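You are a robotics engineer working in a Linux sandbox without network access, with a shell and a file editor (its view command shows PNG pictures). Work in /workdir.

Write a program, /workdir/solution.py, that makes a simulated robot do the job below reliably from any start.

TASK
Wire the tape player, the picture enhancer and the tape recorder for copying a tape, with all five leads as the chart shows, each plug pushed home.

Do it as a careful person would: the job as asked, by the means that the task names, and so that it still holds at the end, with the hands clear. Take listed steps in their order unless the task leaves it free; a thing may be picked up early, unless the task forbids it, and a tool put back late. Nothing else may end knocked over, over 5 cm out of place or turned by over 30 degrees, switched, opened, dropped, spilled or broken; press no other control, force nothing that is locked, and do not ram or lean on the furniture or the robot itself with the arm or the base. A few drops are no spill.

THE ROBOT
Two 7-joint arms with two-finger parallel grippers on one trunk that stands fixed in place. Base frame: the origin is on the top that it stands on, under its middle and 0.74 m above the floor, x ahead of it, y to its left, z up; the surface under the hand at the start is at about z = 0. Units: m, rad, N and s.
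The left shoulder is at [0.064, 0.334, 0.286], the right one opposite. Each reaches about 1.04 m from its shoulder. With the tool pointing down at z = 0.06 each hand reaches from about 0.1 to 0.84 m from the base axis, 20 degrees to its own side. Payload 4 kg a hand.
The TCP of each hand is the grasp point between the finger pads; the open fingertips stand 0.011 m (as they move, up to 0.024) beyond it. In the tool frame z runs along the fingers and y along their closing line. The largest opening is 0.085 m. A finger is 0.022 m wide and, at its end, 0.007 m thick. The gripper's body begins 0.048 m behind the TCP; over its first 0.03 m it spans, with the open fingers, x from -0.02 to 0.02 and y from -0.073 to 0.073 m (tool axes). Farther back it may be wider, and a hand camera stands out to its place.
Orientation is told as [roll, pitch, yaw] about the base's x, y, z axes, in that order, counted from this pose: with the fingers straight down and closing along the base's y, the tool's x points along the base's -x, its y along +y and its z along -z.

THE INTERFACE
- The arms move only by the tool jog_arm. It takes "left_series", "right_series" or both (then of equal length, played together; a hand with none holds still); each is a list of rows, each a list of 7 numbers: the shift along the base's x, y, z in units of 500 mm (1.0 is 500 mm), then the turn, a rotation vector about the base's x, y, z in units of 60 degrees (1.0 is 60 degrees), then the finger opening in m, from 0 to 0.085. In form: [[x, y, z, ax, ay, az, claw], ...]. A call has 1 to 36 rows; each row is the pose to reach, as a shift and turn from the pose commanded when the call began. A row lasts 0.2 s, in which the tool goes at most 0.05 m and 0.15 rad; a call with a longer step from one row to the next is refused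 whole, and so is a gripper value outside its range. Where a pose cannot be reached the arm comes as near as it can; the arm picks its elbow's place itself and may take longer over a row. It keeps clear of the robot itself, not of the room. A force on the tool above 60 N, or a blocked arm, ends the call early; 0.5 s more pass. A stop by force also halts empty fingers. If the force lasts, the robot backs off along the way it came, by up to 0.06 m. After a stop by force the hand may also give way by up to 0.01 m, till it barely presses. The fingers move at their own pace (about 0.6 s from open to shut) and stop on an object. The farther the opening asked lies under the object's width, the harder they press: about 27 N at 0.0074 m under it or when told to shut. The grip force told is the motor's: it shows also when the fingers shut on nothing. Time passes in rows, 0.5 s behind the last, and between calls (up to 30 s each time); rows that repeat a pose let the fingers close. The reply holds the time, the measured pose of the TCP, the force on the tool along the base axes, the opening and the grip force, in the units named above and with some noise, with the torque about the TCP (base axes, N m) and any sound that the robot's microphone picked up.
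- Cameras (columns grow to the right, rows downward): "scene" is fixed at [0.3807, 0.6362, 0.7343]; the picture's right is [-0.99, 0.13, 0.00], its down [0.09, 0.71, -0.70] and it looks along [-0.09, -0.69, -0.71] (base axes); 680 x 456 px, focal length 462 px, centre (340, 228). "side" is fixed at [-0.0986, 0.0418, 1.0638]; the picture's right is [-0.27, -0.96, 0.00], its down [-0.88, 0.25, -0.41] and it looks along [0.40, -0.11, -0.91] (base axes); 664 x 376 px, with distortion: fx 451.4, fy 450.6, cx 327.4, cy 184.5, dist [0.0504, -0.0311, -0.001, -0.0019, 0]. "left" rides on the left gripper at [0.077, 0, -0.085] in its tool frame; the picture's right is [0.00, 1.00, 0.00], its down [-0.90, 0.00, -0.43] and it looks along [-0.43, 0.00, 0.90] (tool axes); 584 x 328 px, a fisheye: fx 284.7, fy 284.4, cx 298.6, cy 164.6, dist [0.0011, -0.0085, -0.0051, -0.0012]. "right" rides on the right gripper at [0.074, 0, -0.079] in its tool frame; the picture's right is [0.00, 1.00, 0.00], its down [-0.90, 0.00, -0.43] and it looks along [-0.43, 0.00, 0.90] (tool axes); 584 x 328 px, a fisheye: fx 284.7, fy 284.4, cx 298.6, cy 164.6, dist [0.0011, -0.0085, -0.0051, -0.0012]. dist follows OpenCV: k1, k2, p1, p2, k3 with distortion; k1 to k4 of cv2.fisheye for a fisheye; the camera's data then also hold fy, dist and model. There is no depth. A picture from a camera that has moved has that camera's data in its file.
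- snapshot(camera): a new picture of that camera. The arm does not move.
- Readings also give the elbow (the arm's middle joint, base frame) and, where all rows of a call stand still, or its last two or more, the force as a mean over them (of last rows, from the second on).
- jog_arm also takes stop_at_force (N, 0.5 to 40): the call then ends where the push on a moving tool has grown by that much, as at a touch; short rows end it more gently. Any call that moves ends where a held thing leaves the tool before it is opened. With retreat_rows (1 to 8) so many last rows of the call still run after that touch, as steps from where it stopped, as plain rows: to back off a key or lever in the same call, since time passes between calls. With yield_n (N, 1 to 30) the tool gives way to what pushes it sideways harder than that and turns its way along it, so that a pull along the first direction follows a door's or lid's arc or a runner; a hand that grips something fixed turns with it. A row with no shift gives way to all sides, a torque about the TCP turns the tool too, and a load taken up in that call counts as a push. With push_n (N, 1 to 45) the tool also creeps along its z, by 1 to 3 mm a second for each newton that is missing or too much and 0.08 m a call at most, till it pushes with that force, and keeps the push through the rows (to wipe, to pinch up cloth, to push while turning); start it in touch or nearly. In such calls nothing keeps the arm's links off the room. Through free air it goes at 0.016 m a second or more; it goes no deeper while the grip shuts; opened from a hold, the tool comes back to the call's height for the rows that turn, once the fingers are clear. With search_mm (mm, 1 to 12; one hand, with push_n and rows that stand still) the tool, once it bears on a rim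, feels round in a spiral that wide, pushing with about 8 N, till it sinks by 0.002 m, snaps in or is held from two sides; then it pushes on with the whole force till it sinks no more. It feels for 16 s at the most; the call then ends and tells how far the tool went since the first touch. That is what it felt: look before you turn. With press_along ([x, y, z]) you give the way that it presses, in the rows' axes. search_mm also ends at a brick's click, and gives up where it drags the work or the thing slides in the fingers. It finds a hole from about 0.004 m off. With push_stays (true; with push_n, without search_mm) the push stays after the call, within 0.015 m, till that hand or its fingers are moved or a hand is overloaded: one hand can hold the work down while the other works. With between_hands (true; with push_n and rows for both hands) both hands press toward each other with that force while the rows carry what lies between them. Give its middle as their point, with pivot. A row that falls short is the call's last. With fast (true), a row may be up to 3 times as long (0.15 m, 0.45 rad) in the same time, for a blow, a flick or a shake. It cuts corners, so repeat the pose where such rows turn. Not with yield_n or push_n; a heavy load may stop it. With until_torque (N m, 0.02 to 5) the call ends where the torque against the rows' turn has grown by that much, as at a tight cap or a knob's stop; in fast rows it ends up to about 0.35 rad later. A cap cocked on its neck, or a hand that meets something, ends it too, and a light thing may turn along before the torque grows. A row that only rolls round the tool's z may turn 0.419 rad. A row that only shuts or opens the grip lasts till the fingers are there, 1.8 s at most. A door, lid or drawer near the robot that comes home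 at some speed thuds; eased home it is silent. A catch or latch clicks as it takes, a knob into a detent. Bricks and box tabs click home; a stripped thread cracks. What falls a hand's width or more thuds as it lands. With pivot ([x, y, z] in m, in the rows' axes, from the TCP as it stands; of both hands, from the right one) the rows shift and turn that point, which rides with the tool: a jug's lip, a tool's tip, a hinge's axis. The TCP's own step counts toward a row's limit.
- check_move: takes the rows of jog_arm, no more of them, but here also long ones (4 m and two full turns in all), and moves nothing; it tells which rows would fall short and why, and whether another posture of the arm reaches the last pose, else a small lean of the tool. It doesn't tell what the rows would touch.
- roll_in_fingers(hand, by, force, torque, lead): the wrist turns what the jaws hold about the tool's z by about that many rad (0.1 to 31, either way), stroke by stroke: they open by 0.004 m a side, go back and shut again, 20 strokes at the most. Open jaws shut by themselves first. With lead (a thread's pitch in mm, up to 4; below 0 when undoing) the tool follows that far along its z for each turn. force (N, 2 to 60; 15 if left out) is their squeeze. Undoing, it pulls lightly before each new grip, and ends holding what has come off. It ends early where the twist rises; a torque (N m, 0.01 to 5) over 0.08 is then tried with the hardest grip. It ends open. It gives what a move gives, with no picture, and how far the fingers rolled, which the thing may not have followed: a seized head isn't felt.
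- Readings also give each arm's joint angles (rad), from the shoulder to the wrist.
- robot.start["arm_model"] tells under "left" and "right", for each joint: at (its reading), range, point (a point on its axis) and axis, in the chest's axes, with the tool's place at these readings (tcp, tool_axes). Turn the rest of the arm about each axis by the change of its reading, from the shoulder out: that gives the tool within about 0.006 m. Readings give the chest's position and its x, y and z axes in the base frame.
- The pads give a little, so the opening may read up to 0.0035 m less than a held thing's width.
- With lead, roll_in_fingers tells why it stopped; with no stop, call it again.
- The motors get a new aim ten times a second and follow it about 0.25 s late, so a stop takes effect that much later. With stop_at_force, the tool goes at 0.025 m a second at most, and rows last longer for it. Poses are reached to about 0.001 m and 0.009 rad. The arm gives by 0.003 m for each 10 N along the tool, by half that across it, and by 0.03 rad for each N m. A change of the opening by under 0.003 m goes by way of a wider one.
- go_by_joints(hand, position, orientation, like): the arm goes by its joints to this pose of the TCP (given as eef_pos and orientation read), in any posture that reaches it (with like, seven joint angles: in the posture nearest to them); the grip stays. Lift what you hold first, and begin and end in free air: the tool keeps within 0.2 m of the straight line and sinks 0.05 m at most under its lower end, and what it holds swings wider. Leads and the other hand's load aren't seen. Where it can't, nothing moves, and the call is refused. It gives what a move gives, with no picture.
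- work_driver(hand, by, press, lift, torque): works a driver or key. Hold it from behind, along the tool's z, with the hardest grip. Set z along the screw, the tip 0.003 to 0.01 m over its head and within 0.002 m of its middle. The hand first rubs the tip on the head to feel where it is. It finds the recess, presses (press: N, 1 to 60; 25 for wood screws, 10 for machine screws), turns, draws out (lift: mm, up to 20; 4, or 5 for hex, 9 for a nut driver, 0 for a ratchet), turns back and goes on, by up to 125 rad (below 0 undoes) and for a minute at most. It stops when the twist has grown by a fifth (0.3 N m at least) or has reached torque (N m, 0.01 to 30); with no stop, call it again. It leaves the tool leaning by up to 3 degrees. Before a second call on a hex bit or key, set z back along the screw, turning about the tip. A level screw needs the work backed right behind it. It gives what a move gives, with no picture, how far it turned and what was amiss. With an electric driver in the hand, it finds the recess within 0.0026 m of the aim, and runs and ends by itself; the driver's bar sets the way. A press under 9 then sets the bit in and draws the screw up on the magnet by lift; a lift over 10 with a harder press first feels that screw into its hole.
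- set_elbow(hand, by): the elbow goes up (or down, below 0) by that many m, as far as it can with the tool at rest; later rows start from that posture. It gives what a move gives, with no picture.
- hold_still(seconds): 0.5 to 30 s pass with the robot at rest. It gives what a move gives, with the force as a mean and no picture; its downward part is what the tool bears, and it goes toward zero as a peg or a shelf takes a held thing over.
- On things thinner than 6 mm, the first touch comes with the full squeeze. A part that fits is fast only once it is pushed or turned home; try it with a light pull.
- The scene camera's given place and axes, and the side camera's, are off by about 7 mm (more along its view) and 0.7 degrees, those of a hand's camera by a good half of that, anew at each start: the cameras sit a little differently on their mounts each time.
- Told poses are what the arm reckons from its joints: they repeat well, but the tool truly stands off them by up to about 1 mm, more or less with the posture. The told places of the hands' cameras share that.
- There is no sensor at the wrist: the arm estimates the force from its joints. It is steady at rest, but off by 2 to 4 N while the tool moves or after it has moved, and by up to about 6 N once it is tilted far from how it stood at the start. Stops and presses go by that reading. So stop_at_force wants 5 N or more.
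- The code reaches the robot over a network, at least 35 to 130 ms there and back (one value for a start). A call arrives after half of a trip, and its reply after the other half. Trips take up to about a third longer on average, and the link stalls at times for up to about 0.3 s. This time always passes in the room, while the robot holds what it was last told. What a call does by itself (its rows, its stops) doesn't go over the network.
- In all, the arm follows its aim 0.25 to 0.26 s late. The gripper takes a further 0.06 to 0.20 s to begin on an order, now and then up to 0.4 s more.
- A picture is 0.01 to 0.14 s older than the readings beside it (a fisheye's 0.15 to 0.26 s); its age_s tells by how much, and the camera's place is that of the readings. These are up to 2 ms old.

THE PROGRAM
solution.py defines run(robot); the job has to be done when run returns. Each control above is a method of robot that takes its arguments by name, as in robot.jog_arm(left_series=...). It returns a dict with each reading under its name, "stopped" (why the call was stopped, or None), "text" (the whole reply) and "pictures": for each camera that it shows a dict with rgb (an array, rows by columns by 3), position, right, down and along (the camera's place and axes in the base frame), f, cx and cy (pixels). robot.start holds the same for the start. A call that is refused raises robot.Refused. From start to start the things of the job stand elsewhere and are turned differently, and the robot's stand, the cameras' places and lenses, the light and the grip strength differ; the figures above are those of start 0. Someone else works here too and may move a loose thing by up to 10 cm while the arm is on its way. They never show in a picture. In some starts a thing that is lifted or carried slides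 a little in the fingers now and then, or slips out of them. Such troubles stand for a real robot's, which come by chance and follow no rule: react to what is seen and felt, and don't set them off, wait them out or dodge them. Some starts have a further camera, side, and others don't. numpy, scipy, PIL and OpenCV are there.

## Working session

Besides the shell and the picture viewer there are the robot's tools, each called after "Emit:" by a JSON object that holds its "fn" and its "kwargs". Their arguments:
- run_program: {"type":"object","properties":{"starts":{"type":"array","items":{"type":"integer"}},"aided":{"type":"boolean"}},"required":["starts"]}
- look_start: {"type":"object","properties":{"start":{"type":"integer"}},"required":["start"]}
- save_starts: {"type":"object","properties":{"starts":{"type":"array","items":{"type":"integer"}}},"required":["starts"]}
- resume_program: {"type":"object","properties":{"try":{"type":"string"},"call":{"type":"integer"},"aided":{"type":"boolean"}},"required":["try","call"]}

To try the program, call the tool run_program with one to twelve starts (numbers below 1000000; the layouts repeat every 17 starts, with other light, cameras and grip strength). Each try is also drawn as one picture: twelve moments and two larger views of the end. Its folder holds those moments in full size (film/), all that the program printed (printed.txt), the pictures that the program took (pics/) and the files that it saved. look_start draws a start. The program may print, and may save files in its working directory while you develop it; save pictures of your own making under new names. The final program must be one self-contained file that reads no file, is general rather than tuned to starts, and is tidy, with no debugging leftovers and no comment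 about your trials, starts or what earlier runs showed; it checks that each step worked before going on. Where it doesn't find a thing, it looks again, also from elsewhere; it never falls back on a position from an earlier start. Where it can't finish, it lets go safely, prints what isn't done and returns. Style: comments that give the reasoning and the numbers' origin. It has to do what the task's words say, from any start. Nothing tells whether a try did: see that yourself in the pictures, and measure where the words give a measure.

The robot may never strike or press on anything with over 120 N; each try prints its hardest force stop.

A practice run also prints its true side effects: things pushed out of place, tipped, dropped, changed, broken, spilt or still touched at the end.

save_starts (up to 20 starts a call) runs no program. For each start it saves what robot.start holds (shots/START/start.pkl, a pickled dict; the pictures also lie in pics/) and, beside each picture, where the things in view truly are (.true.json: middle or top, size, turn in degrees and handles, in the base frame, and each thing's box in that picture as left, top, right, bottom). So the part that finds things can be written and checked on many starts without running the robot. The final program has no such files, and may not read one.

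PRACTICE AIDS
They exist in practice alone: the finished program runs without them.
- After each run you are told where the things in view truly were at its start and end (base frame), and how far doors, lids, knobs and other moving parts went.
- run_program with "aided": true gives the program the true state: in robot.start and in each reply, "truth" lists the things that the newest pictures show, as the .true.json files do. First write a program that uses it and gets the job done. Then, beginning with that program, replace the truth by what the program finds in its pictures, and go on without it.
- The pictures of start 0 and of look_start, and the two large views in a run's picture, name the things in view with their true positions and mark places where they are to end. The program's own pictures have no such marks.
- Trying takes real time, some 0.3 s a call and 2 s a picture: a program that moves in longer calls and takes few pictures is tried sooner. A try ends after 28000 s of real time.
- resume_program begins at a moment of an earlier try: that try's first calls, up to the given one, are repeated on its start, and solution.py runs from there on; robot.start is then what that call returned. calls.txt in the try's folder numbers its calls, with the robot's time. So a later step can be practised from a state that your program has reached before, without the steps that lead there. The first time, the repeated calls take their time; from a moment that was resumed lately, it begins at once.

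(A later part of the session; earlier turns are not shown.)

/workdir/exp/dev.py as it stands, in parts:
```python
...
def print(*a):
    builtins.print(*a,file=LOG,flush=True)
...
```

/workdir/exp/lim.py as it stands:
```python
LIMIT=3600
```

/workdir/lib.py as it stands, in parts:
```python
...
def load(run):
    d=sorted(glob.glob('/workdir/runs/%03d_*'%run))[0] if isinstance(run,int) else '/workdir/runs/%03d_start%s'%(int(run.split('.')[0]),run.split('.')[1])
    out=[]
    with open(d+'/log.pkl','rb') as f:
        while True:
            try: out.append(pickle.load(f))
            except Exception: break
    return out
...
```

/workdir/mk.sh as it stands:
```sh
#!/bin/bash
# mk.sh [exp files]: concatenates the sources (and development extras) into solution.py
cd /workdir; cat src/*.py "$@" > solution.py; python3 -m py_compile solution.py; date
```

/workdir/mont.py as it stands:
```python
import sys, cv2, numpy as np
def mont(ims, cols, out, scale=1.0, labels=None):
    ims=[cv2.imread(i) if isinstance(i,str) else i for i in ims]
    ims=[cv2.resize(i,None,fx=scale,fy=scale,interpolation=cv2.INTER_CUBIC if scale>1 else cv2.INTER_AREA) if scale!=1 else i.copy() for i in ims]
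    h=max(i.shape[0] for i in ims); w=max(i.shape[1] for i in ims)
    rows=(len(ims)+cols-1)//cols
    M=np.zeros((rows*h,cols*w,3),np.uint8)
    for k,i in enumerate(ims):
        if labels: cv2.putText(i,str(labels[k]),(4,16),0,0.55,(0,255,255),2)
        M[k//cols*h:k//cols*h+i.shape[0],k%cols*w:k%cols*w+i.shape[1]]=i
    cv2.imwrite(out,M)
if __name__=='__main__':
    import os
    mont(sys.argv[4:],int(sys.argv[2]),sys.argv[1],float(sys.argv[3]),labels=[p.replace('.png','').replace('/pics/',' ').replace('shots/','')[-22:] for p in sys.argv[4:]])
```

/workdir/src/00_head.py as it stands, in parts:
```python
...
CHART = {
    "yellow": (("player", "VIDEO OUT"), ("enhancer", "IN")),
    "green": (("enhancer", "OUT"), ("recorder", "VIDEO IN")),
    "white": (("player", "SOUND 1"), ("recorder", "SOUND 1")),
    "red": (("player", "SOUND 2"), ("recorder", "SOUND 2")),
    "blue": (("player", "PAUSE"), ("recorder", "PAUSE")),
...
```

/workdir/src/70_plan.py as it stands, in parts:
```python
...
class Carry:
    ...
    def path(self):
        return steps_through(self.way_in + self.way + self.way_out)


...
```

```bash
cd /workdir && cat src/60_body.py
```

```text
# ---------------------------------------------------------------------------------------------
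# Moving without touching
# ---------------------------------------------------------------------------------------------

READY_GAP = 0.024      # empty hands stay nearly shut: so they are slim and hide little
RAISE = 0.025          # of a device's front
SQUEEZE = 26           # N; the pads hold 0.6 of it each, and a device's front weighs 19 N
# What the angle left to a joint's end (rad) is worth as room to spare (m). Within 0.4 rad the arm
# begins to ease its elbow round on its own, and within 0.1 rad it swings it.
JOINT_ROOM = ((-1.0, 0.1, 0.15, 0.4), (-0.22, 0.0, 0.01, 0.025))
JOINT_WEIGHT = np.array([1.5, 2, 1.5, 1.5, 1, 1, 0.8])   # big joints swing more of the arm
PARKED = np.array([0, -0.2, 0, 0.8, 0, 1.85, 0])         # arm upright, hand 0.7 m high


class Setback(Exception):
    """A step did not work; the caller looks afresh and tries again."""


class Refusal(Setback):
    """A move was refused, by the robot or by the checks here, and nothing moved."""


def hands_for(place):
    """Both hands, the one on the place's side first."""
    return HANDS if place[1] > 0 else HANDS[::-1]


def row(shift, swing, opening):
    """A row of jog_arm."""
    return np.r_[shift / 0.5, swing / np.radians(60), opening].tolist()


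def joint_line(*corners):
    return np.concatenate([np.linspace(a, b, int(np.abs(b - a).max() / 0.04) + 2)
                           for a, b in zip(corners, corners[1:])])


class Room:
    """What the arms must keep off."""

    def __init__(self, devices, columns):
        self.devices, self.columns = devices, columns
        # The table is square to the robot and stands in a corner, with the row of devices in
        # the middle of its 1.25 m width. The chart on its stand is right behind them.
        middle = np.mean([d.place[:2] for d in devices.values()], 0)
        self.wall = middle[1] - 0.60
        self.back = middle[0] + 0.20
        self.table = np.array([[0.0, self.wall], [self.back, middle[1] + 0.60]])
        self.seated = {}    # the sockets with a plug in them, and the way that its cable leans
        self.chart = np.array([middle[0] + 0.19, middle[1], 0.0])

    def furniture(self, points):
        """Distance from the walls (a lamp hangs high on the back one), the chart and the robot's
        own camera mast with its foot and head."""
        return np.minimum.reduce([
            points[..., 1] - self.wall,
            self.back - 0.15 * ramp(points[..., 2], 0.55, 0.75) - points[..., 0],
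            box_distance(points - self.chart, (0.06, 0.25, 0.38)),
            box_distance(points - [-0.025, 0, 0], (0.10, 0.045, 0.115)),
            segment_distance(points, (-0.01, 0, 0.11), (-0.17, 0, 0.73)) - 0.025,
            norm(points - [-0.14, 0, 0.83]) - 0.10])

    def socket(self, socket):
        return self.devices[socket[0]].socket(socket[1])

    def front(self, socket):
        return -self.devices[socket[0]].frame[:3, 0]

    def support(self, points):
        """The height of the table or device top that lies under each point."""
        return np.maximum.reduce([d.size[2] * d.covers(points) for d in self.devices.values()])

    def hides(self, eye, points):
        """Whether a device stands between the eye and each point."""
        hidden = np.zeros(np.shape(points)[:-1], bool)
        for device, share in itertools.product(self.devices.values(), (0.5, 1)):
            way = (share * device.size[2] - points[..., 2]) / (eye[2] - points[..., 2])
            hidden |= (way > 0) & device.covers(points + way[..., None] * (eye - points))
        return hidden

    def in_sight(self, eye, point):
        """Whether a plug at the point shows whole from the eye."""
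        return self.work(point + np.outer(np.linspace(0.15, 1, 30), eye - point)).min() > 0.008

    def behind_seated_plug(self, eye, point, colour):
        barrel = np.outer([0.005, 0.015, 0.025], EZ)
        return any(segment_distance(self.socket(socket) + barrel, eye, point).min() < 0.009
                   for socket in CHART[colour] if socket in self.seated)

    def arches(self, points):
        """Distance from where the cables of seated plugs are likely to be, up to 0.1 m. A cable
        rises about 0.065 m over its plug before it bends down; between two plugs, a short one
        stands as an arch and a long one sags."""
        curves = [np.full((4, 3), -1.0)]   # one out of the way, as there may be no other
        for colour, pair in CHART.items():
            tails = [self.socket(s) + PLUG_LENGTH * EZ for s in pair if s in self.seated]
            for tail, way in zip(tails, (self.seated[s] for s in pair if s in self.seated)):
                top = tail + 0.085 * EZ
                curves.append([tail, top, top + 0.06 * way, tail + 0.08 * way])
            if len(tails) == 2:
                rise = (0.17 if colour in SHORT_LEADS else 0.02) * EZ
                curves.append([tails[0], tails[0] + rise, tails[1] + rise, tails[1]])
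        t = np.linspace(0, 1, 24)[:, None]
        bezier = [1, 3, 3, 1] * t ** np.arange(4) * (1 - t) ** np.arange(4)[::-1]
        cables = cKDTree((bezier @ np.array(curves)).reshape(-1, 3))
        return cables.query(points, distance_upper_bound=0.1)[0].clip(0, 0.1)

    def canopy(self, points):
        """Distance from all the room that those cables may take up, whichever way they lean."""
        distance = np.ones(np.shape(points)[:-1])
        for colour, pair in CHART.items():
            tails = [self.socket(s) + PLUG_LENGTH * EZ for s in pair if s in self.seated]
            if len(tails) == 2:
                height = 0.13 if colour in SHORT_LEADS else 0.09
                distance = np.minimum(distance, segment_distance(points, *tails) - height)
            elif tails:
                distance = np.minimum(distance, norm(points - flat(tails[0])) - 0.2)
        return distance

    def work(self, points):
        """Distance from what the hands work close to: the table, the devices, the plugs that
        stand in them, and the columns on which the arms stand."""
        distances = [points[..., 2]] + [d.distance(points) for d in self.devices.values()]
        posts = [(foot, 0.16, 0.056) for foot in self.columns]
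        posts += [(self.socket(s), PLUG_LENGTH - 0.004, BARREL_RADIUS) for s in self.seated]
        distances += [segment_distance(points, foot, foot + height * EZ) - radius
                      for foot, height, radius in posts]
        return np.minimum.reduce(distances)


class Body:
    """The robot: its readings, its cameras, and moves that are checked before they are made."""

    def __init__(self, robot):
        self.robot, self.reading = robot, robot.start
        chest = pose(robot.start["chest position"], np.eye(3))   # the trunk is fixed and upright
        self.arms = {h: Arm(robot.start["arm_model"][h], chest) for h in HANDS}
        self.cameras = {h: Camera(h) for h in HANDS}
        self.opening = {h: READY_GAP for h in HANDS}
        self.first_views = [View(robot.start["pictures"][h], self.cameras[h], self.in_view(h))
                            for h in HANDS]
        self.told_mount = {h: np.linalg.inv(self.tool(h)) @ view.told
                           for h, view in zip(HANDS, self.first_views)}
        self.room = self.tracker = None
        self.snaps = self.pops = self.knocks = 0
        self.shunned = []   # (hand, posture) that have failed since a carry was last begun
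        self.random = np.random.default_rng(0)

    def call(self, control, **arguments):
        try:
            reply = getattr(self.robot, control)(**arguments)
        except self.robot.Refused as refusal:
            raise Refusal(f"the robot refused: {refusal}")
        # A plug snaps as it comes home, and pops as it leaves its seat.
        heard = " ".join(re.findall(r"heard:.*", reply["text"]))
        self.snaps, self.pops = self.snaps + heard.count("snap"), self.pops + heard.count("pop")
        self.knocks += bool(re.search("blocked|passed its limit", reply.get("stopped") or ""))
        return reply

    def tool(self, hand):
        axes = Rotation.from_euler("xyz", self.reading[hand + "_orientation"]).as_matrix()
        return pose(self.reading[hand + "_eef_pos"], axes @ FINGERS_DOWN)

    def joints(self, hand):
        return np.array(self.reading[hand + "_joint angles"])

    def gap(self, hand):
        return self.reading[hand + "_finger_gap"]

    # Checks

    def shape(self, hand, q):
        """The whole arm as balls, the hand coarsely: centres for each posture, and radii."""
        arm = self.arms[hand]
        points, _, tool = arm.forward(q)
        return (np.concatenate([arm.link_centres(points), carried(tool, HAND_HULL[:, :3])], 1),
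                np.r_[arm.radii, HAND_HULL[:, 3]])

    def spare(self, hand, q, other=None):
        """For each posture, the room that is left beyond a safe distance from the furniture,
        from the other arm (at posture `other`) and from the arm's own column; and the same for
        the links above the hand from the table and the devices. Below 0 the posture won't do."""
        centres, radii = self.shape(hand, q)
        links, column = len(Arm.LINKS), Arm.COLUMN
        if other is None:
            other = self.joints(OTHER[hand])
        rival = self.shape(OTHER[hand], other[None])[0][0]
        moving, size = centres[:, column:], radii[column:]
        squares = (moving ** 2).sum(-1)[..., None] + (rival ** 2).sum(-1) - 2 * moving @ rival.T
        between = np.sqrt(np.abs(squares)) - size[:, None] - radii
        own = (norm(centres[:, links - 2:, None] - centres[:, None, :column + 2])
               - radii[links - 2:, None] - radii[:column + 2])
        for distances in (between, own):   # near the columns, the hand's fine shape is checked
            distances[:, -len(HAND_HULL):, :3] += 0.03
        return np.minimum.reduce([
            (self.room.furniture(moving) - size).min(1) - 0.018,
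            (self.room.work(centres[:, column:links]) - radii[column:links]).min(1) - 0.008,
            between.min((1, 2)) - 0.025, own.min((1, 2)) - 0.02,
            np.interp(self.arms[hand].slack(q), *JOINT_ROOM)])

    def headroom(self, tools):
        """How much more than a safe height hands at these poses have over the work."""
        centres = carried(tools, HAND_HULL[:, :3])
        free = np.minimum(self.room.work(centres) - 0.04, self.room.canopy(centres))
        return (free - HAND_HULL[:, 3]).min(-1)

    def aloft(self, tool):
        """The pose straight above this one that has a safe height."""
        raised = [shifted(tool, rise * EZ) for rise in np.arange(0.03, 0.28, 0.02)]
        return raised[np.argmax(np.r_[self.headroom(raised)[:-1] > 0, True])]

    def spare_aloft(self, hand, q, other=None):
        return np.minimum(self.spare(hand, q, other), self.headroom(self.arms[hand].forward(q)[2]))

    def clearance(self, tools, balls):
        """For hands at these poses, with their fine shape: the least distance from the work,
        and how deep they reach into the arches. The fingertips may come down onto a surface,
        so they count as 4 mm higher than they are."""
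        centres = carried(tools, balls[:, :3])
        centres[..., 2] += 0.004 * (balls[:, 2] > 0.005)
        return ((self.room.work(centres) - balls[:, 3]).min(-1),
                np.maximum(balls[:, 3] + 0.005 - self.room.arches(centres), 0).max(-1))

    def rehearse(self, hand, q, paths, other=None):
        """Follows each path of poses from its posture: the least room to spare on it."""
        least = np.full(len(q), np.inf)
        q, alive = q.copy(), np.arange(len(q))
        for k in range(max(map(len, paths), default=0)):
            alive = np.array([i for i in alive if k < len(paths[i]) and least[i] > -0.03], int)
            if not len(alive):
                break
            goals = np.array([paths[i][k] for i in alive])
            q[alive], left = self.arms[hand].follow(q[alive], goals, 2)
            # Where two joints line up, or the pose is out of reach, the arm falls behind.
            spare = np.minimum(self.spare(hand, q[alive], other), 0.025 - 3 * left)
            least[alive] = np.minimum(least[alive], spare)
        return least

    # Moves

    def jog(self, hand, path, **options):
        """Plays the poses as rows. They are told from the measured pose, so that the arm's
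        small standing error is taken out as well."""
        here = self.tool(hand)
        for first in range(0, len(path), 36):
            part = path[first:first + 36]
            rows = [row((p - here)[:3, 3], rotvec(p[:3, :3] @ here[:3, :3].T), self.opening[hand])
                    for p in part]
            self.reading = self.call("jog_arm", **{hand + "_series": rows}, **options)
            if self.reading["stopped"]:
                break
            here = part[-1]
        return self.reading["stopped"]

    def move(self, hand, *poses, step=0.045, **options):
        """Goes through the poses on straight lines; ends at rest, ready for a picture."""
        path = steps_through([self.tool(hand), *poses], step)
        q = self.joints(hand)[None]
        # Plans keep the safe distances; the real arm may use up a part of them.
        if self.rehearse(hand, q, [path])[0] < min(self.spare(hand, q)[0] - 0.003, -0.012):
            raise Refusal("the arm has no room for that move")
        stopped = self.jog(hand, path + path[-1:], **options)
        if not options and (stopped or np.abs(self.tool(hand) - path[-1]).max() > 0.03):
            raise Setback(f"the {hand} arm did not get there ({stopped})")
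        return stopped

    def feel(self, hand, *poses):
        """The same slowly, ready to stop at a touch."""
        self.move(hand, *poses, step=0.004, stop_at_force=9)
        if norm((self.tool(hand) - poses[-1])[:3, 3]) > 0.0035:
            raise Setback("the fingers came down on something")

    def lower(self, hand, high, low):
        """Comes down from one pose to the other, feeling its way from where the work is near."""
        way = [high] + steps_through([high, low], 0.005)
        near = self.clearance(way, hand_balls(self.opening[hand]))[0] < 0.014
        self.move(hand, high, way[near.argmax()] if near.any() else low, step=0.025)
        if near.any():
            self.feel(hand, low)

    def rise(self, hand):
        """Lifts a hand that is under a safe height up to it, or as far as the arm has room."""
        here = self.tool(hand)
        if self.headroom(here) < -0.005:
            for goal in blend(here, self.aloft(here), (1, 0.6, 0.3)):
                with contextlib.suppress(Refusal):
                    self.move(hand, goal, step=0.02)
                    return

    def squeeze(self, shifts, spins):
        """Both hands press on what is between them while they go through these rows."""
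        series = {hand + "_series": [row(shift, spin * EZ, 0.0)
                                     for shift, spin in zip(shifts[hand], spins)] for hand in HANDS}
        self.reading = self.call("jog_arm", **series, between_hands=True, push_n=SQUEEZE)

    def heave(self, motion):
        """Raises what is between the hands, takes it through the motion and sets it down;
        briskly, since it creeps down between the pads by 3 mm a second."""
        self.squeeze(dict.fromkeys(HANDS, np.zeros((6, 3))), np.zeros(6))
        rows = np.arange(1, 18)
        up, on = ramp(rows, 0, 3) - ramp(rows, 12, 17), ramp(rows, 3, 11)
        shifts = {}
        for hand in HANDS:
            # An arm gives by 0.7 mm for each newton: for the 7 N that slide the back feet, and
            # from what it bears now to its 10 N share. Both have to rise alike, or one slips.
            give = 0.0007 * np.clip(self.reading[hand + "_wrist_force"][2] + 10, 5, 25)
            here = self.tool(hand)[:3, 3]
            shifts[hand] = (np.outer(up, (RAISE + give) * EZ)
                            + np.outer(on, outward(motion, here) - here + 0.005 * EX))
        self.squeeze(shifts, on * heading(motion[:3, 0]))

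    def grip(self, hand, opening):
        self.opening[hand] = opening
        self.jog(hand, [self.tool(hand)] * 2)

    def clear_way(self, hand, line):
        """Whether the arm stays in free air on this close-set line of postures. An end that is
        itself near to something may be left or reached, no more."""
        spare = self.spare_aloft(hand, line)
        gone = np.r_[0, np.cumsum(np.abs(np.diff(line, axis=0)).max(1))]
        allowed = np.minimum(min(0, spare[0]) * ramp(gone, 0.64, 0.32),
                             min(0, spare[-1]) * ramp(gone[-1] - gone, 0.64, 0.32))
        return (spare >= allowed - 0.003).all()

    def route(self, hand, goals):
        """Postures that lead on clear straight lines of the joints to one of the goals, the
        earlier the better."""
        arm, first = self.arms[hand], self.joints(hand)

        def clear(*corners):
            return self.clear_way(hand, joint_line(first, *corners))

        def raised(q):
            return arm.follow(q[None], shifted(arm.forward(q[None])[2][0], 0.12 * EZ), 4)[0][0]

        for goal in goals:
            if clear(goal):
                return [goal]
        for goal in goals:
            a, b = raised(first), raised(goal)
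            for vias in ([a], [b], [a, b]):
                if clear(*vias, goal):
                    return vias + [goal]
        detours = (self.detour(hand, goal, raised(first), raised(goal)) for goal in goals[:3])
        return next(filter(None, detours), None)

    def detour(self, hand, goal, a, b):
        """A route through random postures about the line from a to b, or None. From each end
        grows a tree of clear lines, through the nearest postures first, until the two meet."""
        vias = (a + (b - a) * self.random.random((800, 1))
                + self.random.normal(size=(800, 7)) * self.random.uniform(0.1, 0.8, (800, 1)))
        effort = norm((vias - a) * JOINT_WEIGHT) + norm((vias - b) * JOINT_WEIGHT)
        vias = np.r_[[a, b], vias[np.argsort(effort)]]
        trees = [[self.joints(hand)]], [[goal]]   # as their branches, each from the root on

        def joins(tree, via):
            for branch in sorted(tree, key=lambda way: 0.5 * len(way) + norm(way[-1] - via))[:4]:
                if self.clear_way(hand, joint_line(branch[-1], via)):
                    tree.append(branch + [via])
                    return True
            return False

        for via in vias[self.spare_aloft(hand, vias) > 0.01]:
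            if all([joins(tree, via) for tree in trees]):
                return trees[0][-1][1:-1] + trees[1][-1][::-1]
        return None

    def reach(self, hand, *goals):
        """Goes to one of these postures; the other arm makes way if it has to."""
        free = [goal for goal in goals if self.spare(hand, goal[None])[0] > -0.002]
        route = self.route(hand, free)
        if route and len(route) == 1:
            # The robot's own planner keeps wider of the other arm, and may refuse.
            with contextlib.suppress(Refusal):
                return self.travel(hand, route)
        self.make_way(hand)
        route = self.route(hand, goals)
        if route is None:
            raise Setback(f"no clear way for the {hand} arm")
        self.travel(hand, route)

    def travel(self, hand, route):
        """Takes the empty hand along a route. Rows are twice as fast as go_by_joints, but leave
        the elbow to the arm: they serve for as long as it goes a clear way, as foreseen."""
        arm = self.arms[hand]
        goal, line = route[-1], joint_line(self.joints(hand), *route)
        tools = arm.forward(line)[2]
        swings = norm(rotvec(tools[1:, :3, :3] @ tools[:-1, :3, :3].transpose(0, 2, 1)))
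        shifts, turns = norm(np.diff(tools[:, :3, 3], axis=0)), np.abs(np.diff(line, axis=0)).max(1)
        rows = np.r_[0, np.maximum.reduce([shifts / 0.046, swings / 0.135, turns / 0.18]).cumsum()]
        marks = np.linspace(0, rows[-1], int(rows[-1]) + 2)[1:]
        path = list(arm.forward(np.array([np.interp(marks, rows, joint) for joint in line.T]).T)[2])
        foreseen = [self.joints(hand)]
        for tool in path:
            foreseen.append(arm.follow(foreseen[-1][None], tool, 3)[0][0])
        smooth = np.abs(np.diff(foreseen, axis=0)).max() < 0.3
        if smooth and self.clear_way(hand, joint_line(*foreseen, goal)):
            for part in np.array_split(np.arange(len(path)), len(path) // 20 + 1):
                if self.jog(hand, steps_through([self.tool(hand)] + [path[i] for i in part])):
                    raise Setback(f"the {hand} arm was stopped ({self.reading['stopped']})")
                if np.abs(self.joints(hand) - foreseen[part[-1] + 1]).max() > 0.2:
                    break
            if (np.abs(self.joints(hand) - goal).max() < 0.6
                    and np.abs(self.tool(hand) - path[-1]).max() < 0.03):
                return
            route = self.route(hand, [goal])
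        self.go_by_joints(hand, route)

    def go_by_joints(self, hand, route):
        while route:
            line = np.linspace(self.joints(hand), route[0], 13)
            tools = self.arms[hand].forward(line)[2]
            way = tools[:, :3, 3]
            # Beyond its bounds the robot would take a way of its own, unchecked here.
            if (segment_distance(way, way[0], way[-1]).max() > 0.12
                    or way[:, 2].min() < min(way[0, 2], way[-1, 2]) - 0.035):
                route.insert(0, line[6])
                continue
            target = route.pop(0)
            angles = Rotation.from_matrix(tools[-1, :3, :3] @ FINGERS_DOWN).as_euler("xyz")
            self.reading = self.call("go_by_joints", hand=hand, position=way[-1].tolist(),
                                     orientation=angles.tolist(), like=target.tolist())
            if self.reading["stopped"] or np.abs(self.joints(hand) - target).max() > 0.4:
                raise Setback(f"the {hand} arm did not get there ({self.reading['stopped']})")

    def in_view(self, hand):
        """The parts of the robot that may stand before this hand's camera, as balls."""
        fingers = hand_balls(self.gap(hand))
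        own, radii = self.shape(hand, self.joints(hand)[None])
        other, _ = self.shape(OTHER[hand], self.joints(OTHER[hand])[None])
        return np.r_[np.c_[outward(self.tool(hand), fingers[:, :3]), fingers[:, 3]],
                     np.c_[own[0], radii][:len(Arm.LINKS)], np.c_[other[0], radii]]

    def view(self, hand):
        picture = self.call("snapshot", camera=hand)["pictures"][hand]
        view = View(picture, self.cameras[hand], self.in_view(hand))
        if self.tracker:
            self.tracker.learn(view)
        return view

    def mount(self, hand):
        """The hand camera's pose in tool axes."""
        return self.told_mount[hand] @ self.cameras[hand].correction

    def park(self, hand):
        """Draws the arm up over its own column, out of everything's way; tells whether it could."""
        now = self.joints(hand)
        goal = np.r_[PARKED[:6], np.clip(now[6], -2, 2)]
        off = self.tool(hand) - self.arms[hand].forward(goal[None])[2][0]
        if np.abs(now - goal)[:6].max() < 0.1 or np.abs(off[:3, 2:]).max() < 0.03:
            return True
        route = self.route(hand, [goal])
        if route:
            with contextlib.suppress(Refusal):
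                self.travel(hand, route)
                return True
        return False

    def make_way(self, hand):
        """Parks the other arm; this one first, if it stands in the way of that."""
        if not self.park(OTHER[hand]):
            self.park(hand)
            self.park(OTHER[hand])

    def look_at(self, hand, target, eyes, tops=compass(12)):
        """A picture of the target from one of the places `eyes`, the one that is nearest for
        the arm; None if it reaches none. `tops` are the ways that the picture's top may point."""
        goals, arm, now = [], self.arms[hand], self.joints(hand)
        for eye, top in itertools.product(eyes, tops):
            along = unit(target - eye)
            right = unit(np.cross(along, top))
            # The fingers hide the picture's foot, so the target is put above its middle.
            axes = np.c_[right, np.cross(along, right), along] @ turn(-0.17 * EX)
            goals.append(pose(eye, axes) @ np.linalg.inv(self.mount(hand)))
        goals = np.reshape(goals, (-1, 4, 4))
        goals = goals[self.headroom(goals) > 0.003]
        if not len(goals):
            return None
        q, left = arm.follow(np.tile(now, (len(goals), 1)), goals, 14)
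        q = q[(left < 1e-3) & (self.spare(hand, q, PARKED) > 0.01)]
        if len(q) < 3:
            q = np.r_[q, arm.postures(goals)[1]]
            q = q[self.spare(hand, q, PARKED) > 0.005]
        if not len(q):
            return None
        self.reach(hand, *q[np.argsort(norm((q - now) * JOINT_WEIGHT))[:6]])
        self.jog(hand, [self.tool(hand)])   # a picture is up to 0.26 s old
        return self.view(hand)
```

```bash
cd /workdir && sed -n 268,300p src/80_job.py; cat runs/049_start515/calls.txt | awk '{printf "%s:%s:%s  ", $1, $2, substr($4,1,3)} END {print ""}' | fold -w 200; ls runs/049_start515/pics | tail -100 | tr '\n' ' '; ls exp
```

```text
        gap = self.body.gap(carry.hand)
        # On the 13 mm barrel, or else on the cable or the sleeve; the pads give a little.
        least, most = (0.0112, 0.015) if carry.grasp.station < BARREL_LENGTH else (SHUT, 0.014)
        if not least < gap < most:
            raise Setback(f"the fingers are {1000 * gap:.1f} mm apart, which is no proper hold")

    def push_home(self, carry, socket):
        """Pushes the held plug in until it snaps: straight, then feeling round, then harder."""
        body, hand = self.body, carry.hand
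        body.view(hand)   # the rings, from close by, set the socket's place right
        shift = self.room.socket(socket) + GRIP_STATION * EZ - carry.end[:3, 3]
        if norm(shift) > 0.01:
            raise Setback("the device has moved")
        over, home = shifted(carry.way[-1], shift), shifted(carry.way_out[0], shift)
        body.move(hand, over)
        heard = body.snaps
        # The aim lies deeper by what the arm gives under the push.
        body.move(hand, shifted(home, -0.008 * EZ), step=0.002, stop_at_force=15)
        for options in ({"push_n": 16, "search_mm": 5}, {"push_n": 24}):
            if body.snaps == heard:
                self.check_hold(carry)
                body.jog(hand, [body.tool(hand)] * 2, press_along=[0, 0, -1], **options)
        if body.snaps == heard:
            raise Setback("the plug did not snap in")
        self.bear_down(hand)

    def bear_down(self, hand):
        """After a stop the hand gives way, which draws a plug up to 2 mm back out of its seat."""
        self.body.jog(hand, [self.body.tool(hand)] * 4, press_along=[0, 0, -1], push_n=18)

    def let_go(self, carry):
        body, hand = self.body, carry.hand
        body.grip(hand, READY_GAP)
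1:1.4:jog  2:3.0:jog  3:5.6:jog  4:6.4:jog  5:6.5:sna  6:9.1:jog  7:9.9:jog  8:10.0:sna  9:13.4:jog  10:14.9:jog  11:15.0:sna  12:17.5:jog  13:18.3:jog  14:18.4:sna  15:22.5:jog  16:23.3:jog  17:23.4:
sna  18:26.3:jog  19:27.1:jog  20:27.2:sna  21:30.7:jog  22:33.5:jog  23:34.4:jog  24:34.5:sna  25:37.9:jog  26:39.5:jog  27:39.6:sna  28:41.9:jog  29:42.7:jog  30:42.8:sna  31:44.8:jog  32:45.6:jog  
33:45.7:sna  34:49.6:jog  35:51.3:jog  36:52.2:jog  37:52.3:sna  38:55.8:jog  39:56.6:jog  40:56.7:sna  41:60.6:jog  42:61.4:jog  43:61.6:sna  44:64.6:jog  45:65.4:jog  46:65.5:sna  47:71.1:jog  48:75
.1:go_  49:79.4:jog  50:83.4:jog  51:84.9:jog  52:85.0:sna  53:87.2:jog  54:88.6:jog  55:93.0:jog  56:107.1:jog  57:107.2:sna  58:108.2:jog  59:112.2:jog  60:113.5:jog  61:115.2:jog  62:117.6:jog  63:
118.8:jog  64:122.1:jog  65:125.2:jog  66:126.0:jog  67:126.1:sna  68:129.0:jog  69:129.8:jog  70:130.0:sna  71:136.2:jog  72:140.9:jog  73:145.3:jog  74:147.8:jog  75:147.9:sna  76:150.2:jog  77:151.
6:jog  78:155.4:jog  79:162.9:jog  80:163.1:sna  81:164.3:jog  82:167.8:jog  83:169.2:jog  84:170.8:jog  85:173.2:jog  86:174.8:jog  87:176.9:jog  88:177.7:jog  89:177.8:sna  90:180.9:jog  91:181.7:jo
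g  92:181.8:sna  93:186.9:jog  94:188.4:jog  95:188.5:sna  96:190.8:jog  97:192.3:jog  98:196.8:jog  99:206.3:jog  100:206.4:sna  101:207.5:jog  102:211.3:jog  103:212.7:jog  104:214.5:jog  105:216.9:
jog  106:218.2:jog  107:222.1:jog  108:226.5:jog  109:228.1:jog  110:228.2:sna  111:231.2:jog  112:232.2:jog  113:232.3:sna  114:246.6:jog  115:250.4:jog  116:253.5:jog  117:256.2:jog  118:256.3:sna  
119:258.5:jog  120:260.0:jog  121:261.7:jog  122:264.8:jog  123:266.6:jog  124:267.8:jog  125:271.0:jog  126:275.6:jog  127:279.2:jog  128:281.9:jog  129:283.4:jog  130:283.5:sna  131:285.8:jog  132:2
86.6:jog  133:286.7:sna  134:293.3:jog  135:296.1:jog  136:300.1:jog  137:303.5:jog  138:303.6:sna  139:305.9:jog  140:307.3:jog  141:311.1:jog  142:317.5:jog  143:317.6:sna  144:318.7:jog  145:322.5:
jog  146:323.9:jog  147:325.5:jog  148:328.9:jog  149:333.2:jog  150:334.0:jog  151:334.1:sna  152:338.2:jog  153:339.0:jog  154:339.1:sna  155:346.7:jog  156:350.7:jog  157:353.0:jog  158:355.3:jog  
159:356.9:jog  160:361.6:jog  161:367.8:jog  162:369.9:jog  163:371.1:jog  164:374.1:jog  165:378.3:jog  166:380.9:go_  167:384.3:jog  168:387.5:jog  169:388.4:jog  170:388.5:sna  171:392.6:jog  172:3
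93.4:jog  173:393.5:sna  174:398.4:jog  175:402.2:jog  176:404.8:jog  177:404.9:sna  178:407.2:jog  179:408.4:jog  180:412.8:jog  181:420.0:jog  182:420.1:sna  183:421.2:jog  184:424.2:jog  185:427.9:
jog  186:429.4:jog  187:431.0:jog  188:433.2:jog  189:434.4:jog  190:438.5:jog  191:443.9:go_  192:444.8:jog  193:444.9:sna  194:448.9:jog  195:449.7:jog  196:449.8:sna  197:461.2:go_  198:462.0:jog  
199:462.1:sna  200:465.9:jog  201:466.7:jog  202:466.9:sna  203:471.8:jog  204:475.4:jog  205:479.5:jog  206:483.6:jog  207:486.3:jog  208:486.4:sna  209:488.7:jog  210:489.7:jog  211:492.7:jog  212:4
97.9:jog  213:502.9:jog  214:503.7:jog  215:503.8:sna  216:506.5:jog  217:507.3:jog  218:507.4:sna  219:510.7:go_  220:515.3:go_  221:518.0:jog  222:518.1:sna  223:520.4:jog  224:521.8:jog  225:525.9:
jog  226:534.2:jog  227:534.3:sna  228:535.3:jog  229:538.7:jog  230:556.8:jog  231:562.8:jog  232:566.8:jog  233:567.6:jog  234:569.1:jog  235:572.0:jog  236:574.9:go_  237:575.7:jog  238:575.8:sna  
239:580.5:go_  240:582.5:go_  241:583.3:jog  242:583.4:sna  243:587.2:jog  244:588.0:jog  245:588.1:sna  246:592.8:jog  247:593.6:jog  248:593.7:sna  249:596.5:jog  250:599.9:jog  251:600.6:jog  252:6
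00.8:sna  253:606.8:jog  254:609.3:jog  255:609.4:sna  256:611.7:jog  257:612.9:jog  258:617.1:jog  259:624.0:jog  260:624.2:sna  261:625.2:jog  262:628.6:jog  263:645.9:jog  264:647.0:jog  265:648.4:
jog  266:650.4:jog  267:652.8:jog  268:654.0:jog  269:657.6:go_  270:660.3:go_  271:661.2:jog  272:661.3:sna  273:664.1:jog  274:664.9:jog  275:665.0:sna  276:666.3:jog  277:667.2:jog  278:667.3:sna  
279:670.0:jog  280:670.8:jog  281:670.9:sna  282:679.1:jog  283:683.3:jog  284:687.5:jog  285:689.4:jog  286:689.5:sna  287:691.8:jog  288:693.0:jog  289:697.5:jog  290:704.8:jog  291:704.9:sna  292:7
06.0:jog  293:709.9:jog  294:711.3:jog  295:712.9:jog  296:715.3:jog  297:719.6:jog  298:722.0:go_  299:722.8:jog  300:722.9:sna  301:726.0:jog  302:728.6:jog  303:731.2:go_  304:732.0:jog  305:732.2:
sna  306:736.7:jog  307:738.4:jog  308:738.5:sna  309:740.7:jog  310:742.2:jog  311:747.1:jog  312:752.6:jog  313:752.7:sna  314:754.0:jog  315:757.8:jog  316:759.2:jog  317:760.9:jog  318:763.3:jog  
319:767.1:jog  320:768.0:jog  321:768.1:sna  322:772.2:jog  323:773.0:jog  324:773.1:sna  325:778.0:jog  326:781.9:jog  327:785.5:jog  328:789.1:jog  329:790.6:jog  330:790.7:sna  331:793.0:jog  332:7
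94.2:jog  333:798.7:jog  334:807.2:jog  335:807.3:sna  336:808.4:jog  337:812.8:jog  338:814.2:jog  339:815.8:jog  340:818.2:jog  341:819.4:jog  342:823.2:jog  343:824.0:jog  344:824.1:sna  345:828.0:
jog  346:831.8:jog  347:832.6:jog  348:832.7:sna  349:835.4:jog  350:836.2:jog  351:836.4:sna  352:841.0:jog  353:841.8:jog  354:841.9:sna  355:847.1:jog  356:849.7:jog  357:852.5:jog  358:855.2:jog  
359:856.8:jog  360:856.9:sna  361:859.2:jog  362:860.6:jog  363:866.1:jog  364:876.8:jog  365:876.9:sna  366:878.2:jog  367:882.4:jog  368:883.8:jog  369:885.6:jog  370:887.6:jog  371:889.0:jog  372:8
93.3:jog  373:894.1:jog  374:894.2:sna  375:897.6:jog  376:898.5:jog  377:898.5:sna  378:900.8:jog  379:901.6:jog  380:901.7:sna  381:904.6:jog  382:907.1:go_  383:909.9:jog  
145_right.json 145_right.png 159_left.json 159_left.png 162_left.json 162_left.png 168_right.json 168_right.png 174_right.json 174_right.png 183_left.json 183_left.png 186_left.json 186_left.png 205_left.json 205_left.png 208_left.json 208_left.png 212_left.json 212_left.png 218_left.json 218_left.png 230_right.json 230_right.png 233_right.json 233_right.png 237_right.json 237_right.png 240_right.json 240_right.png 247_left.json 247_left.png 254_right.json 254_right.png 257_right.json 257_right.png 262_right.json 262_right.png 267_right.json 267_right.png 279_right.json 279_right.png 283_right.json 283_right.png 287_right.json 287_right.png 290_right.json 290_right.png 294_right.json 294_right.png 297_right.json 297_right.png 303_right.json 303_right.png 316_left.json 316_left.png 319_left.json 319_left.png 322_left.json 322_left.png 325_left.json 325_left.png 330_left.json 330_left.png 336_left.json 336_left.png 345_right.json 345_right.png 351_right.json 351_right.png 354_right.json 354_right.png 359_right.json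 359_right.png 367_left.json 367_left.png 371_left.json 371_left.png 377_left.json 377_left.png 382_left.json 382_left.png 392_right.json 392_right.png 396_right.json 396_right.png 399_right.json 399_right.png 402_right.json 402_right.png 408_right.json 408_right.png 414_right.json 414_right.png 423_right.json 423_right.png 426_left.json 426_left.png 429_right.json 429_right.png base.py
dev.py
e1.py
e2.py
e3.py
e4.py
e5.py
e6.py
e7.py
e8.py
e9.py
first.py
lim.py
r1.py
r2.py
r3.py
```

```bash
cd /workdir && cat sm.py; cat rp.py | head -60; cat show.py; ls runs | awk -F_ '{print $1}' | sort -u | tr '\n' ' '; du -sh runs; df -h /workdir | tail -1
```

```text
import sys,re,glob
# sm.py run start[:upto] ...: one line for each try that wasn't a plain first-go seating
for a in sys.argv[2:] or sorted((d.split('start')[1] for d in glob.glob('runs/%03d_*'%int(sys.argv[1]))),key=int):
    s,_,up=a.partition(':'); T=open('runs/%03d_start%s/log.txt'%(int(sys.argv[1]),s)).read(); print('START',s)
    def mv(blk): return ['%s %s %s'%(m[1],m[2][:3],'no' if m[4]=='False' else '(%d %d %d)'%tuple((float(y)-float(x))*k for x,y,k in zip(m[3].split(),m[5].split(),(1000,1000,57.3)))) for m in re.finditer(r' (HEAVE|SHOVE) #\d+ (\w+) \[(.*?)\].*?  now (\w+) \[(.*?)\]',blk,re.S)]+['DRAGGED']*blk.count(' DRAGGED')
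    b0=T.split('\n== ')[0]
    if ' UNPIN' in b0: print('  unpin',b0.count(' UNPIN'),*mv(b0),*re.findall(r'^Setback: (.*)',b0,re.M))
    for blk in T.split('\n== ')[1:]:
        h=blk.split('\n')[0]; n=int(h.split()[0][1:])
        if up and n>int(up): break
        o=['#%d'%n,h.split()[2],re.search(r"\('(\w)",h)[1]+h.split()[-1]]
        m=re.search(r'PLUG #\d+ \[(.*?)\] head (\S+) tilt (\S+) match (\S+)',blk)
        if m: o.append('(%s) h%s t%s'%(' '.join('%.0f'%(float(x)*1000) for x in m[1].split()),m[2],m[3]))
        g=blk.count('  guess')
        if g>2: o.append('g%d'%g)
        for m in re.finditer(r'(SEAT|SHIFT|FREE) (\w)\w* roll (\S+) lean (\S+) skew (\S+) rev (\S+) st 0.(\S+) side (\S+) to \[(.*?)\] cost (\S+)',blk):
            o.append('%s %s r%s l%s k%s'%m.groups()[:5]+(' st%d>(%s)'%(int(m[7]),' '.join('%.0f'%(float(x)*1000) for x in m[9].split())) if m[1]!='SEAT' else '')+' s%s c%.1f'%(m[8],float(m[10])))
        sb=re.findall(r'^Setback: (.*)',blk,re.M); o+=['!'+re.sub(r'the |, do not.*','',x)[:28] for x in sb]
        if re.search('heard:.*pop',blk): o.append('POP')
        if ' PRESS' in blk: o.append('PRESS%d'%blk.count(' PRESS'))
        if ' FOLLOW' in blk: o.append('FOLLOW')
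        o+=mv(blk)
        if sb or mv(blk) or 'SHIFT' in blk or 'FREE' in blk or 'POP' in o or 'FOLLOW' in o or g>2: print(' ',*o)
from lib import *
def at(run,n0):
    """the planner as it stood at the plug note n0"""
    V=[]
    for n,b,v,r in replay(run,upto=n0):
        if isinstance(v,View): V=V[-1:]+[v]
        elif v=='plug' and n==n0:
            p=Plug(**r['plug']); b.room.seated=r['seated']
            return b,Planner(b,p,trace_cable(V,p.colour,p.tail,b.room),Ground(V,p,b.room),0),r['socket'],V
def parts(b,hand,q,other):
    c,r=b.shape(hand,q); L,C=len(Arm.LINKS),Arm.COLUMN; rv,_=b.shape(OTHER[hand],other[None])
    bt=norm(c[:,C:,None]-rv[0])-r[C:,None]-r; own=norm(c[:,L-2:,None]-c[:,None,:C+2])-r[L-2:,None]-r[:C+2]
    for d in (bt,own): d[:,-len(HAND_HULL):,:3]+=.03
    return dict(furn=(b.room.furniture(c[:,C:])-r[C:]).min()-.018,work=(b.room.work(c[:,C:L])-r[C:L]).min()-.008,other=bt.min()-.025,own=own.min()-.02,slack=.2*(b.arms[hand].slack(q).min()-.1),head=b.headroom(b.arms[hand].forward(q)[2]).min())
def fmt(d): return {k:round(float(v),3) for k,v in d.items()}
def reading(run,n0): return [r for name,n,kw,r in load(run) if n==n0 and name not in('note','snapshot')][0]
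from lib import *
# show.py run cols scale n1 n2 ... (or a-b ranges)
S=snaps(sys.argv[1]); ns=[]
for a in sys.argv[4:]:
    if '-' in a: lo,hi=map(int,a.split('-')); ns+=[n for n in S if lo<=n<=hi]
    else: ns.append(int(a))
mont([bgr(S[n][1]) for n in ns],int(sys.argv[2]),'tmp/a.png',float(sys.argv[3]),labels=['%d %s %s'%(n,S[n][0],S[n][2]['tag']) for n in ns])
002 003 004 005 006 007 008 009 010 011 012 013 014 015 016 017 018 019 020 021 022 023 024 025 026 027 028 029 030 031 032 033 034 035 036 037 038 039 040 041 047 048 049 11G	runs
/dev/vda        252G   13G   69G  16% /
```

```bash
cd /workdir && cat lib.py | head -60; cat > t30.py <<'E'
from lib import *
import glob
for d in sorted(glob.glob('runs/048_*'))[:1]:
    run='48.'+d.split('start')[1]
    for name,n,kw,r in load(run):
        if name=='snapshot' and n>300:
            print(n,[t for t in r['truth'] if 'plug' in t['name']][:2]); break
E
python3 t30.py
```

```text
import glob,pickle,time,sys,json
for f in sorted(glob.glob('/workdir/src/*.py')): exec(compile(open(f).read(),f,'exec'))
np.set_printoptions(precision=4,suppress=True,linewidth=170)
from mont import mont
def start(s): return pickle.load(open(f'/workdir/shots/{s}/start.pkl','rb'))
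def load(run):
    d=sorted(glob.glob('/workdir/runs/%03d_*'%run))[0] if isinstance(run,int) else '/workdir/runs/%03d_start%s'%(int(run.split('.')[0]),run.split('.')[1])
    out=[]
    with open(d+'/log.pkl','rb') as f:
        while True:
            try: out.append(pickle.load(f))
            except Exception: break
    return out
def snaps(run): return {n:(kw['camera'],r['pictures'][kw['camera']],r) for name,n,kw,r in load(run) if name=='snapshot'}
def bgr(p): return np.ascontiguousarray((p['rgb'] if isinstance(p,dict) else p)[...,::-1]).astype(np.uint8)
def truth(n):
    T={}
    for f in glob.glob(f'/workdir/shots/{n}/pics/*.true.json'):
        for t in json.load(open(f))['things']: T[(t['name'],tuple(t['centre']))]=t
    return list(T.values())
class Fake:
    def __init__(s,n): s.start=start(n)
def body(S):
    f=Fake.__new__(Fake); f.start=S; b=Body(f)
    dev={n:fit_device(n,[r for v in b.first_views for r in find_rings(v,DEVICES[n][0][2])]) for n in DEVICES}
    b.room=Room(dev,[a.points[0]*[1,1,0] for a in b.arms.values()]); b.tracker=Tracker(b.cameras,dev)
    for v in b.first_views: b.tracker.learn(v)
    return b
def replay(run,b=None,upto=10**9):
    """yields (n, body, view, reply) for each hand picture of a run, and (n, body, kind, data) for notes"""
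    L=load(run); b=b or body(L[0][3])
    for name,n,kw,r in L[1:]:
        if n>upto: break
        if name=='snapshot':
            h=kw['camera']
            if h in HANDS:
                b.room.seated=dict(r.get('seated',{}))
                v=View(r['pictures'][h],b.cameras[h],b.in_view(h)); v.n=n; v.truth=r.get('truth',[]); v.tag=r.get('tag'); b.tracker.learn(v); yield n,b,v,r
        elif name=='note': yield n,b,kw,r
        elif name!='check_move': b.reading=r
def crop(im,v,p,z,w=110,h=None):
    c=(v.project(p)+.5)*z-.5; return cv2.getRectSubPix(im,(int(w*z),int((h or w)*z)),(float(c[0]),float(c[1])))
def draw(im,v,p,col=(255,255,0),z=1):
    s=unit(np.cross(p.axis,p.centre-v.eye)); prof=[(-0.01,0),(0,0),(0,.0065),(.026,.0065),(.026,.0046),(.038,.0032)]
    P=[p.point(a)+s*r for a,r in prof]+[p.point(a)-s*r for a,r in prof[::-1]]
    cv2.polylines(im,[(((v.project(np.array(P))+.5)*z-.5)*16).astype(np.int32)],True,col,1,cv2.LINE_AA,4)
def pic(v,z=1): return cv2.resize(bgr(np.clip(v.rgb,0,255)),None,fx=z,fy=z,interpolation=cv2.INTER_CUBIC)
317 [{'name': 'yellow plug', 'centre': [0.36, 0.034, 0.089], 'size': [0.013, 0.013, 0.048], 'yaw': -116.0, 'tilt': 0, 'foot_top_z': [0.066, 0.113]}, {'name': 'yellow plug', 'centre': [0.357, -0.083, 0.074], 'size': [0.013, 0.013, 0.048], 'yaw': 93.0, 'tilt': 0, 'foot_top_z': [0.051, 0.098]}]
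```

```bash
cd /workdir && export OMP_NUM_THREADS=1 OPENBLAS_NUM_THREADS=1; cat > t30.py <<'E'
from lib import *
import glob
for R in sys.argv[1:]:
  for d in sorted(glob.glob('runs/%03d_*'%int(R))):
    run=R+'.'+d.split('start')[1]
    H={}
    try: L=load(run)
    except Exception as e: print(run,e); continue
    for name,n,kw,r in L:
        if name=='snapshot':
            for t in r.get('truth',[]):
                if 'plug' in t['name'] and 0.07<t['centre'][2]<0.097 and t['foot_top_z'][1]-t['foot_top_z'][0]>0.046:
                    col=t['name'].split()[0]
                    if not any(s in r['seated'] for s in CHART[col]): continue
                    k=[k for k in H if k[0]==col and abs(k[1]-t['centre'][1])<0.03]
                    k=k[0] if k else (col,t['centre'][1])
                    home=0.087 if col=='blue' else 0.074 if t['centre'][2]<0.082 else 0.089
                    v=(round((t['centre'][2]-home)*1000),t['tilt'])
                    h=H.setdefault(k,[])
                    if not h or h[-1][1]!=v: h.append((n,v))
    print(run,[(k,h) for k,h in H.items() if any(v[0]>=1 for _,v in h)])
E
python3 t30.py 48 47 39
```

```text
48.204 [(('green', -0.144), [(409, (4, 1)), (419, (0, 0))])]
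48.206 [(('yellow', 0.061), [(182, (2, 2)), (192, (1, 2)), (240, (0, 2))]), (('green', 0.001), [(231, (7, 2)), (240, (0, 0))])]
48.207 [(('yellow', -0.085), [(180, (7, 1)), (189, (0, 0))]), (('green', -0.145), [(263, (7, 1)), (271, (0, 1))])]
48.208 [(('yellow', 0.022), [(74, (2, 2)), (83, (0, 2)), (225, (0, 1))]), (('green', -0.039), [(117, (7, 10)), (127, (1, 4)), (225, (1, 3))])]
48.210 [(('yellow', 0.079), [(39, (1, 3)), (175, (1, 2))]), (('yellow', -0.041), [(52, (7, 1)), (61, (0, 1))]), (('green', -0.101), [(145, (4, 2)), (155, (0, 2))])]
48.211 [(('yellow', 0.065), [(82, (2, 7)), (92, (0, 2))]), (('green', 0.006), [(186, (7, 2)), (195, (0, 0))])]
48.217 [(('yellow', 0.014), [(139, (6, 2)), (151, (1, 4)), (279, (1, 3))]), (('green', -0.047), [(192, (6, 2)), (200, (0, 1)), (303, (0, 0))]), (('red', -0.294), [(335, (0, 2)), (383, (1, 2))])]
48.354 [(('yellow', 0.108), [(56, (6, 2)), (66, (0, 2))]), (('green', 0.049), [(103, (5, 1)), (111, (0, 0))]), (('white', -0.133), [(162, (1, 2)), (233, (0, 2)), (243, (1, 2))])]
48.367 [(('yellow', 0.065), [(97, (5, 4)), (106, (0, 1))]), (('green', 0.006), [(144, (7, 1)), (153, (0, 0))]), (('white', -0.177), [(220, (0, 2)), (239, (1, 2))])]
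48.372 [(('yellow', -0.031), [(79, (3, 10)), (89, (1, 4)), (125, (1, 3)), (229, (1, 2))]), (('green', -0.089), [(125, (6, 1)), (134, (0, 0))]), (('red', -0.261), [(242, (5, 30))])]
48.375 [(('yellow', -0.037), [(60, (6, 1)), (72, (0, 2))]), (('green', -0.097), [(107, (5, 2)), (115, (0, 1))]), (('white', 0.176), [(209, (1, 3)), (253, (1, 2))])]
48.402 [(('yellow', 0.015), [(53, (6, 1)), (62, (0, 0))]), (('green', -0.044), [(100, (6, 2)), (109, (0, 0))])]
47.207 [Errno 2] No such file or directory: '/workdir/runs/047_start207/log.pkl'
47.340 [Errno 2] No such file or directory: '/workdir/runs/047_start340/log.pkl'
47.354 [Errno 2] No such file or directory: '/workdir/runs/047_start354/log.pkl'
47.394 [Errno 2] No such file or directory: '/workdir/runs/047_start394/log.pkl'
47.402 [Errno 2] No such file or directory: '/workdir/runs/047_start402/log.pkl'
39.119 [(('green', -0.143), [(207, (7, 1)), (217, (0, 0))]), (('white', -0.335), [(280, (0, 0)), (403, (1, 2))])]
39.120 [(('yellow', 0.076), [(38, (1, 3)), (53, (1, 2)), (262, (1, 3)), (398, (1, 2))]), (('yellow', -0.036), [(53, (7, 0)), (61, (0, 1)), (71, (3, 1)), (262, (0, 0))]), (('green', -0.075), [(326, (6, 2)), (334, (0, 0))])]
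39.121 [(('yellow', 0.176), [(118, (1, 2)), (156, (1, 5)), (164, (4, 1)), (244, (0, 1))]), (('yellow', 0.062), [(156, (4, 2)), (164, (3, 2)), (244, (0, 0))])]
39.122 [(('yellow', -0.083), [(195, (7, 0)), (204, (0, 2)), (254, (0, 1))]), (('green', -0.144), [(245, (3, 5)), (254, (1, 3)), (365, (1, 2))]), (('white', 0.127), [(325, (1, 2))])]
39.124 [(('yellow', 0.133), [(75, (1, 3)), (89, (1, 2)), (164, (1, 1))]), (('yellow', 0.008), [(89, (5, 3)), (97, (0, 0))]), (('green', -0.052), [(155, (6, 2)), (164, (0, 1)), (182, (0, 0))]), (('white', -0.222), [(190, (1, 2)), (252, (1, 1))])]
39.125 [(('green', -0.101), [(118, (3, 1)), (126, (0, 0))]), (('white', 0.179), [(193, (1, 4)), (208, (1, 3)), (253, (1, 2))])]
39.126 [(('yellow', 0.066), [(91, (5, 2)), (99, (0, 2))]), (('green', 0.006), [(161, (5, 0)), (169, (0, 0))])]
39.127 [(('yellow', 0.017), [(97, (2, 7)), (106, (0, 2)), (172, (0, 1))]), (('green', -0.16), [(148, (1, 3)), (172, (1, 2))]), (('green', -0.044), [(163, (6, 2)), (172, (1, 3))])]
39.131 [(('green', -0.024), [(139, (4, 2)), (147, (0, 0))])]
39.132 [(('yellow', 0.017), [(126, (2, 4)), (134, (1, 3)), (291, (1, 2))]), (('green', -0.046), [(205, (7, 1)), (213, (0, 1)), (228, (0, 0))]), (('red', -0.288), [(337, (1, 3)), (383, (1, 2))])]
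39.134 [(('yellow', -0.026), [(143, (6, 1)), (151, (0, 2)), (343, (0, 1))]), (('green', -0.084), [(184, (5, 0)), (195, (1, 2))])]
39.135 [(('yellow', 0.012), [(162, (5, 1)), (170, (0, 0))]), (('green', -0.048), [(208, (5, 1)), (216, (0, 0))])]
```

```bash
cd /workdir && cp solution.py old/solution_049.py && cp -r src old/src_049 && ./mk.sh exp/dev.py exp/lim.py
```

```text
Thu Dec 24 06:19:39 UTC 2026
```

Emit:
{"fn": "run_program", "kwargs": {"starts": [515], "aided": true}}

```text
start 515: the program ran to its end; ended at 792 s after 337 calls; force stops 0; side effects: none; picture: runs/050_start515/film.png
truly, at the start (base frame, m): yellow lead middle [0.35, 0.235, 0.002]; yellow plug middle [0.339, 0.407, 0.007], turned 7.0 degrees; yellow plug middle [0.362, 0.064, 0.007], turned 12.0 degrees; green lead middle [0.298, -0.154, 0.007]; green plug middle [0.382, -0.014, 0.006], turned 141.0 degrees; green plug middle [0.314, -0.309, 0.006], turned 27.0 degrees; white lead middle [0.341, 0.084, 0.007]; white plug middle [0.299, 0.387, 0.006], turned -2.0 degrees; white plug middle [0.256, -0.189, 0.008], turned -89.0 degrees; red lead middle [0.315, -0.13, 0.002]; red plug middle [0.283, 0.2, 0.006], turned 4.0 degrees; red plug middle [0.348, -0.459, 0.007], turned 10.0 degrees; blue lead middle [0.24, -0.088, 0.002]; blue plug middle [0.276, 0.315, 0.007], turned 3.0 degrees; blue plug middle [0.203, -0.49, 0.006], turned -4.0 degrees; tape player middle [0.507, 0.206, 0.038], turned -92.0 degrees
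truly, at the end (base frame, m): yellow lead middle [0.434, 0.066, 0.1]; yellow plug middle [0.451, 0.133, 0.089], turned -106.0 degrees; yellow plug middle [0.455, 0.009, 0.074], turned -58.0 degrees; green lead middle [0.43, -0.12, 0.09]; green plug middle [0.456, -0.051, 0.074], turned -22.0 degrees; green plug middle [0.455, -0.171, 0.089], turned 37.0 degrees; white lead middle [0.42, 0.025, 0.112]; white plug middle [0.454, 0.233, 0.089], turned -94.0 degrees; white plug middle [0.453, -0.221, 0.09], turned -118.0 degrees; red lead middle [0.417, -0.047, 0.08]; red plug middle [0.453, 0.183, 0.089], turned -109.0 degrees; red plug middle [0.452, -0.271, 0.089], turned -66.0 degrees; blue lead middle [0.405, -0.021, 0.069]; blue plug middle [0.456, 0.283, 0.087], turned -95.0 degrees; blue plug middle [0.451, -0.321, 0.087], turned -106.0 degrees
seated 10 tries [1, 1, 1, 2, 2, 1, 1, 1, 1, 1] wall 1763
```

```bash
cd /workdir && export OMP_NUM_THREADS=1 OPENBLAS_NUM_THREADS=1; cat > t31.py <<'E'
from lib import *
import glob,os
d='runs/049_start515'
calls=[l.split() for l in open(d+'/calls.txt')]
sn=[int(c[0]) for c in calls if c[3]=='snapshot']
P=[p for p in sorted(glob.glob(d+'/pics/*.png')) if not os.path.basename(p).startswith('000')]
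print(len(sn),len(P))
M=dict(zip(sn,P))
ns=[int(a) for a in sys.argv[1:]]
mont([cv2.imread(M[n]) for n in ns],2,'tmp/a.png',1.4,labels=['%d %s'%(n,M[n][-13:]) for n in ns])
E
python3 t31.py 177 182 222 227 255 260
```

```text
76 76
```

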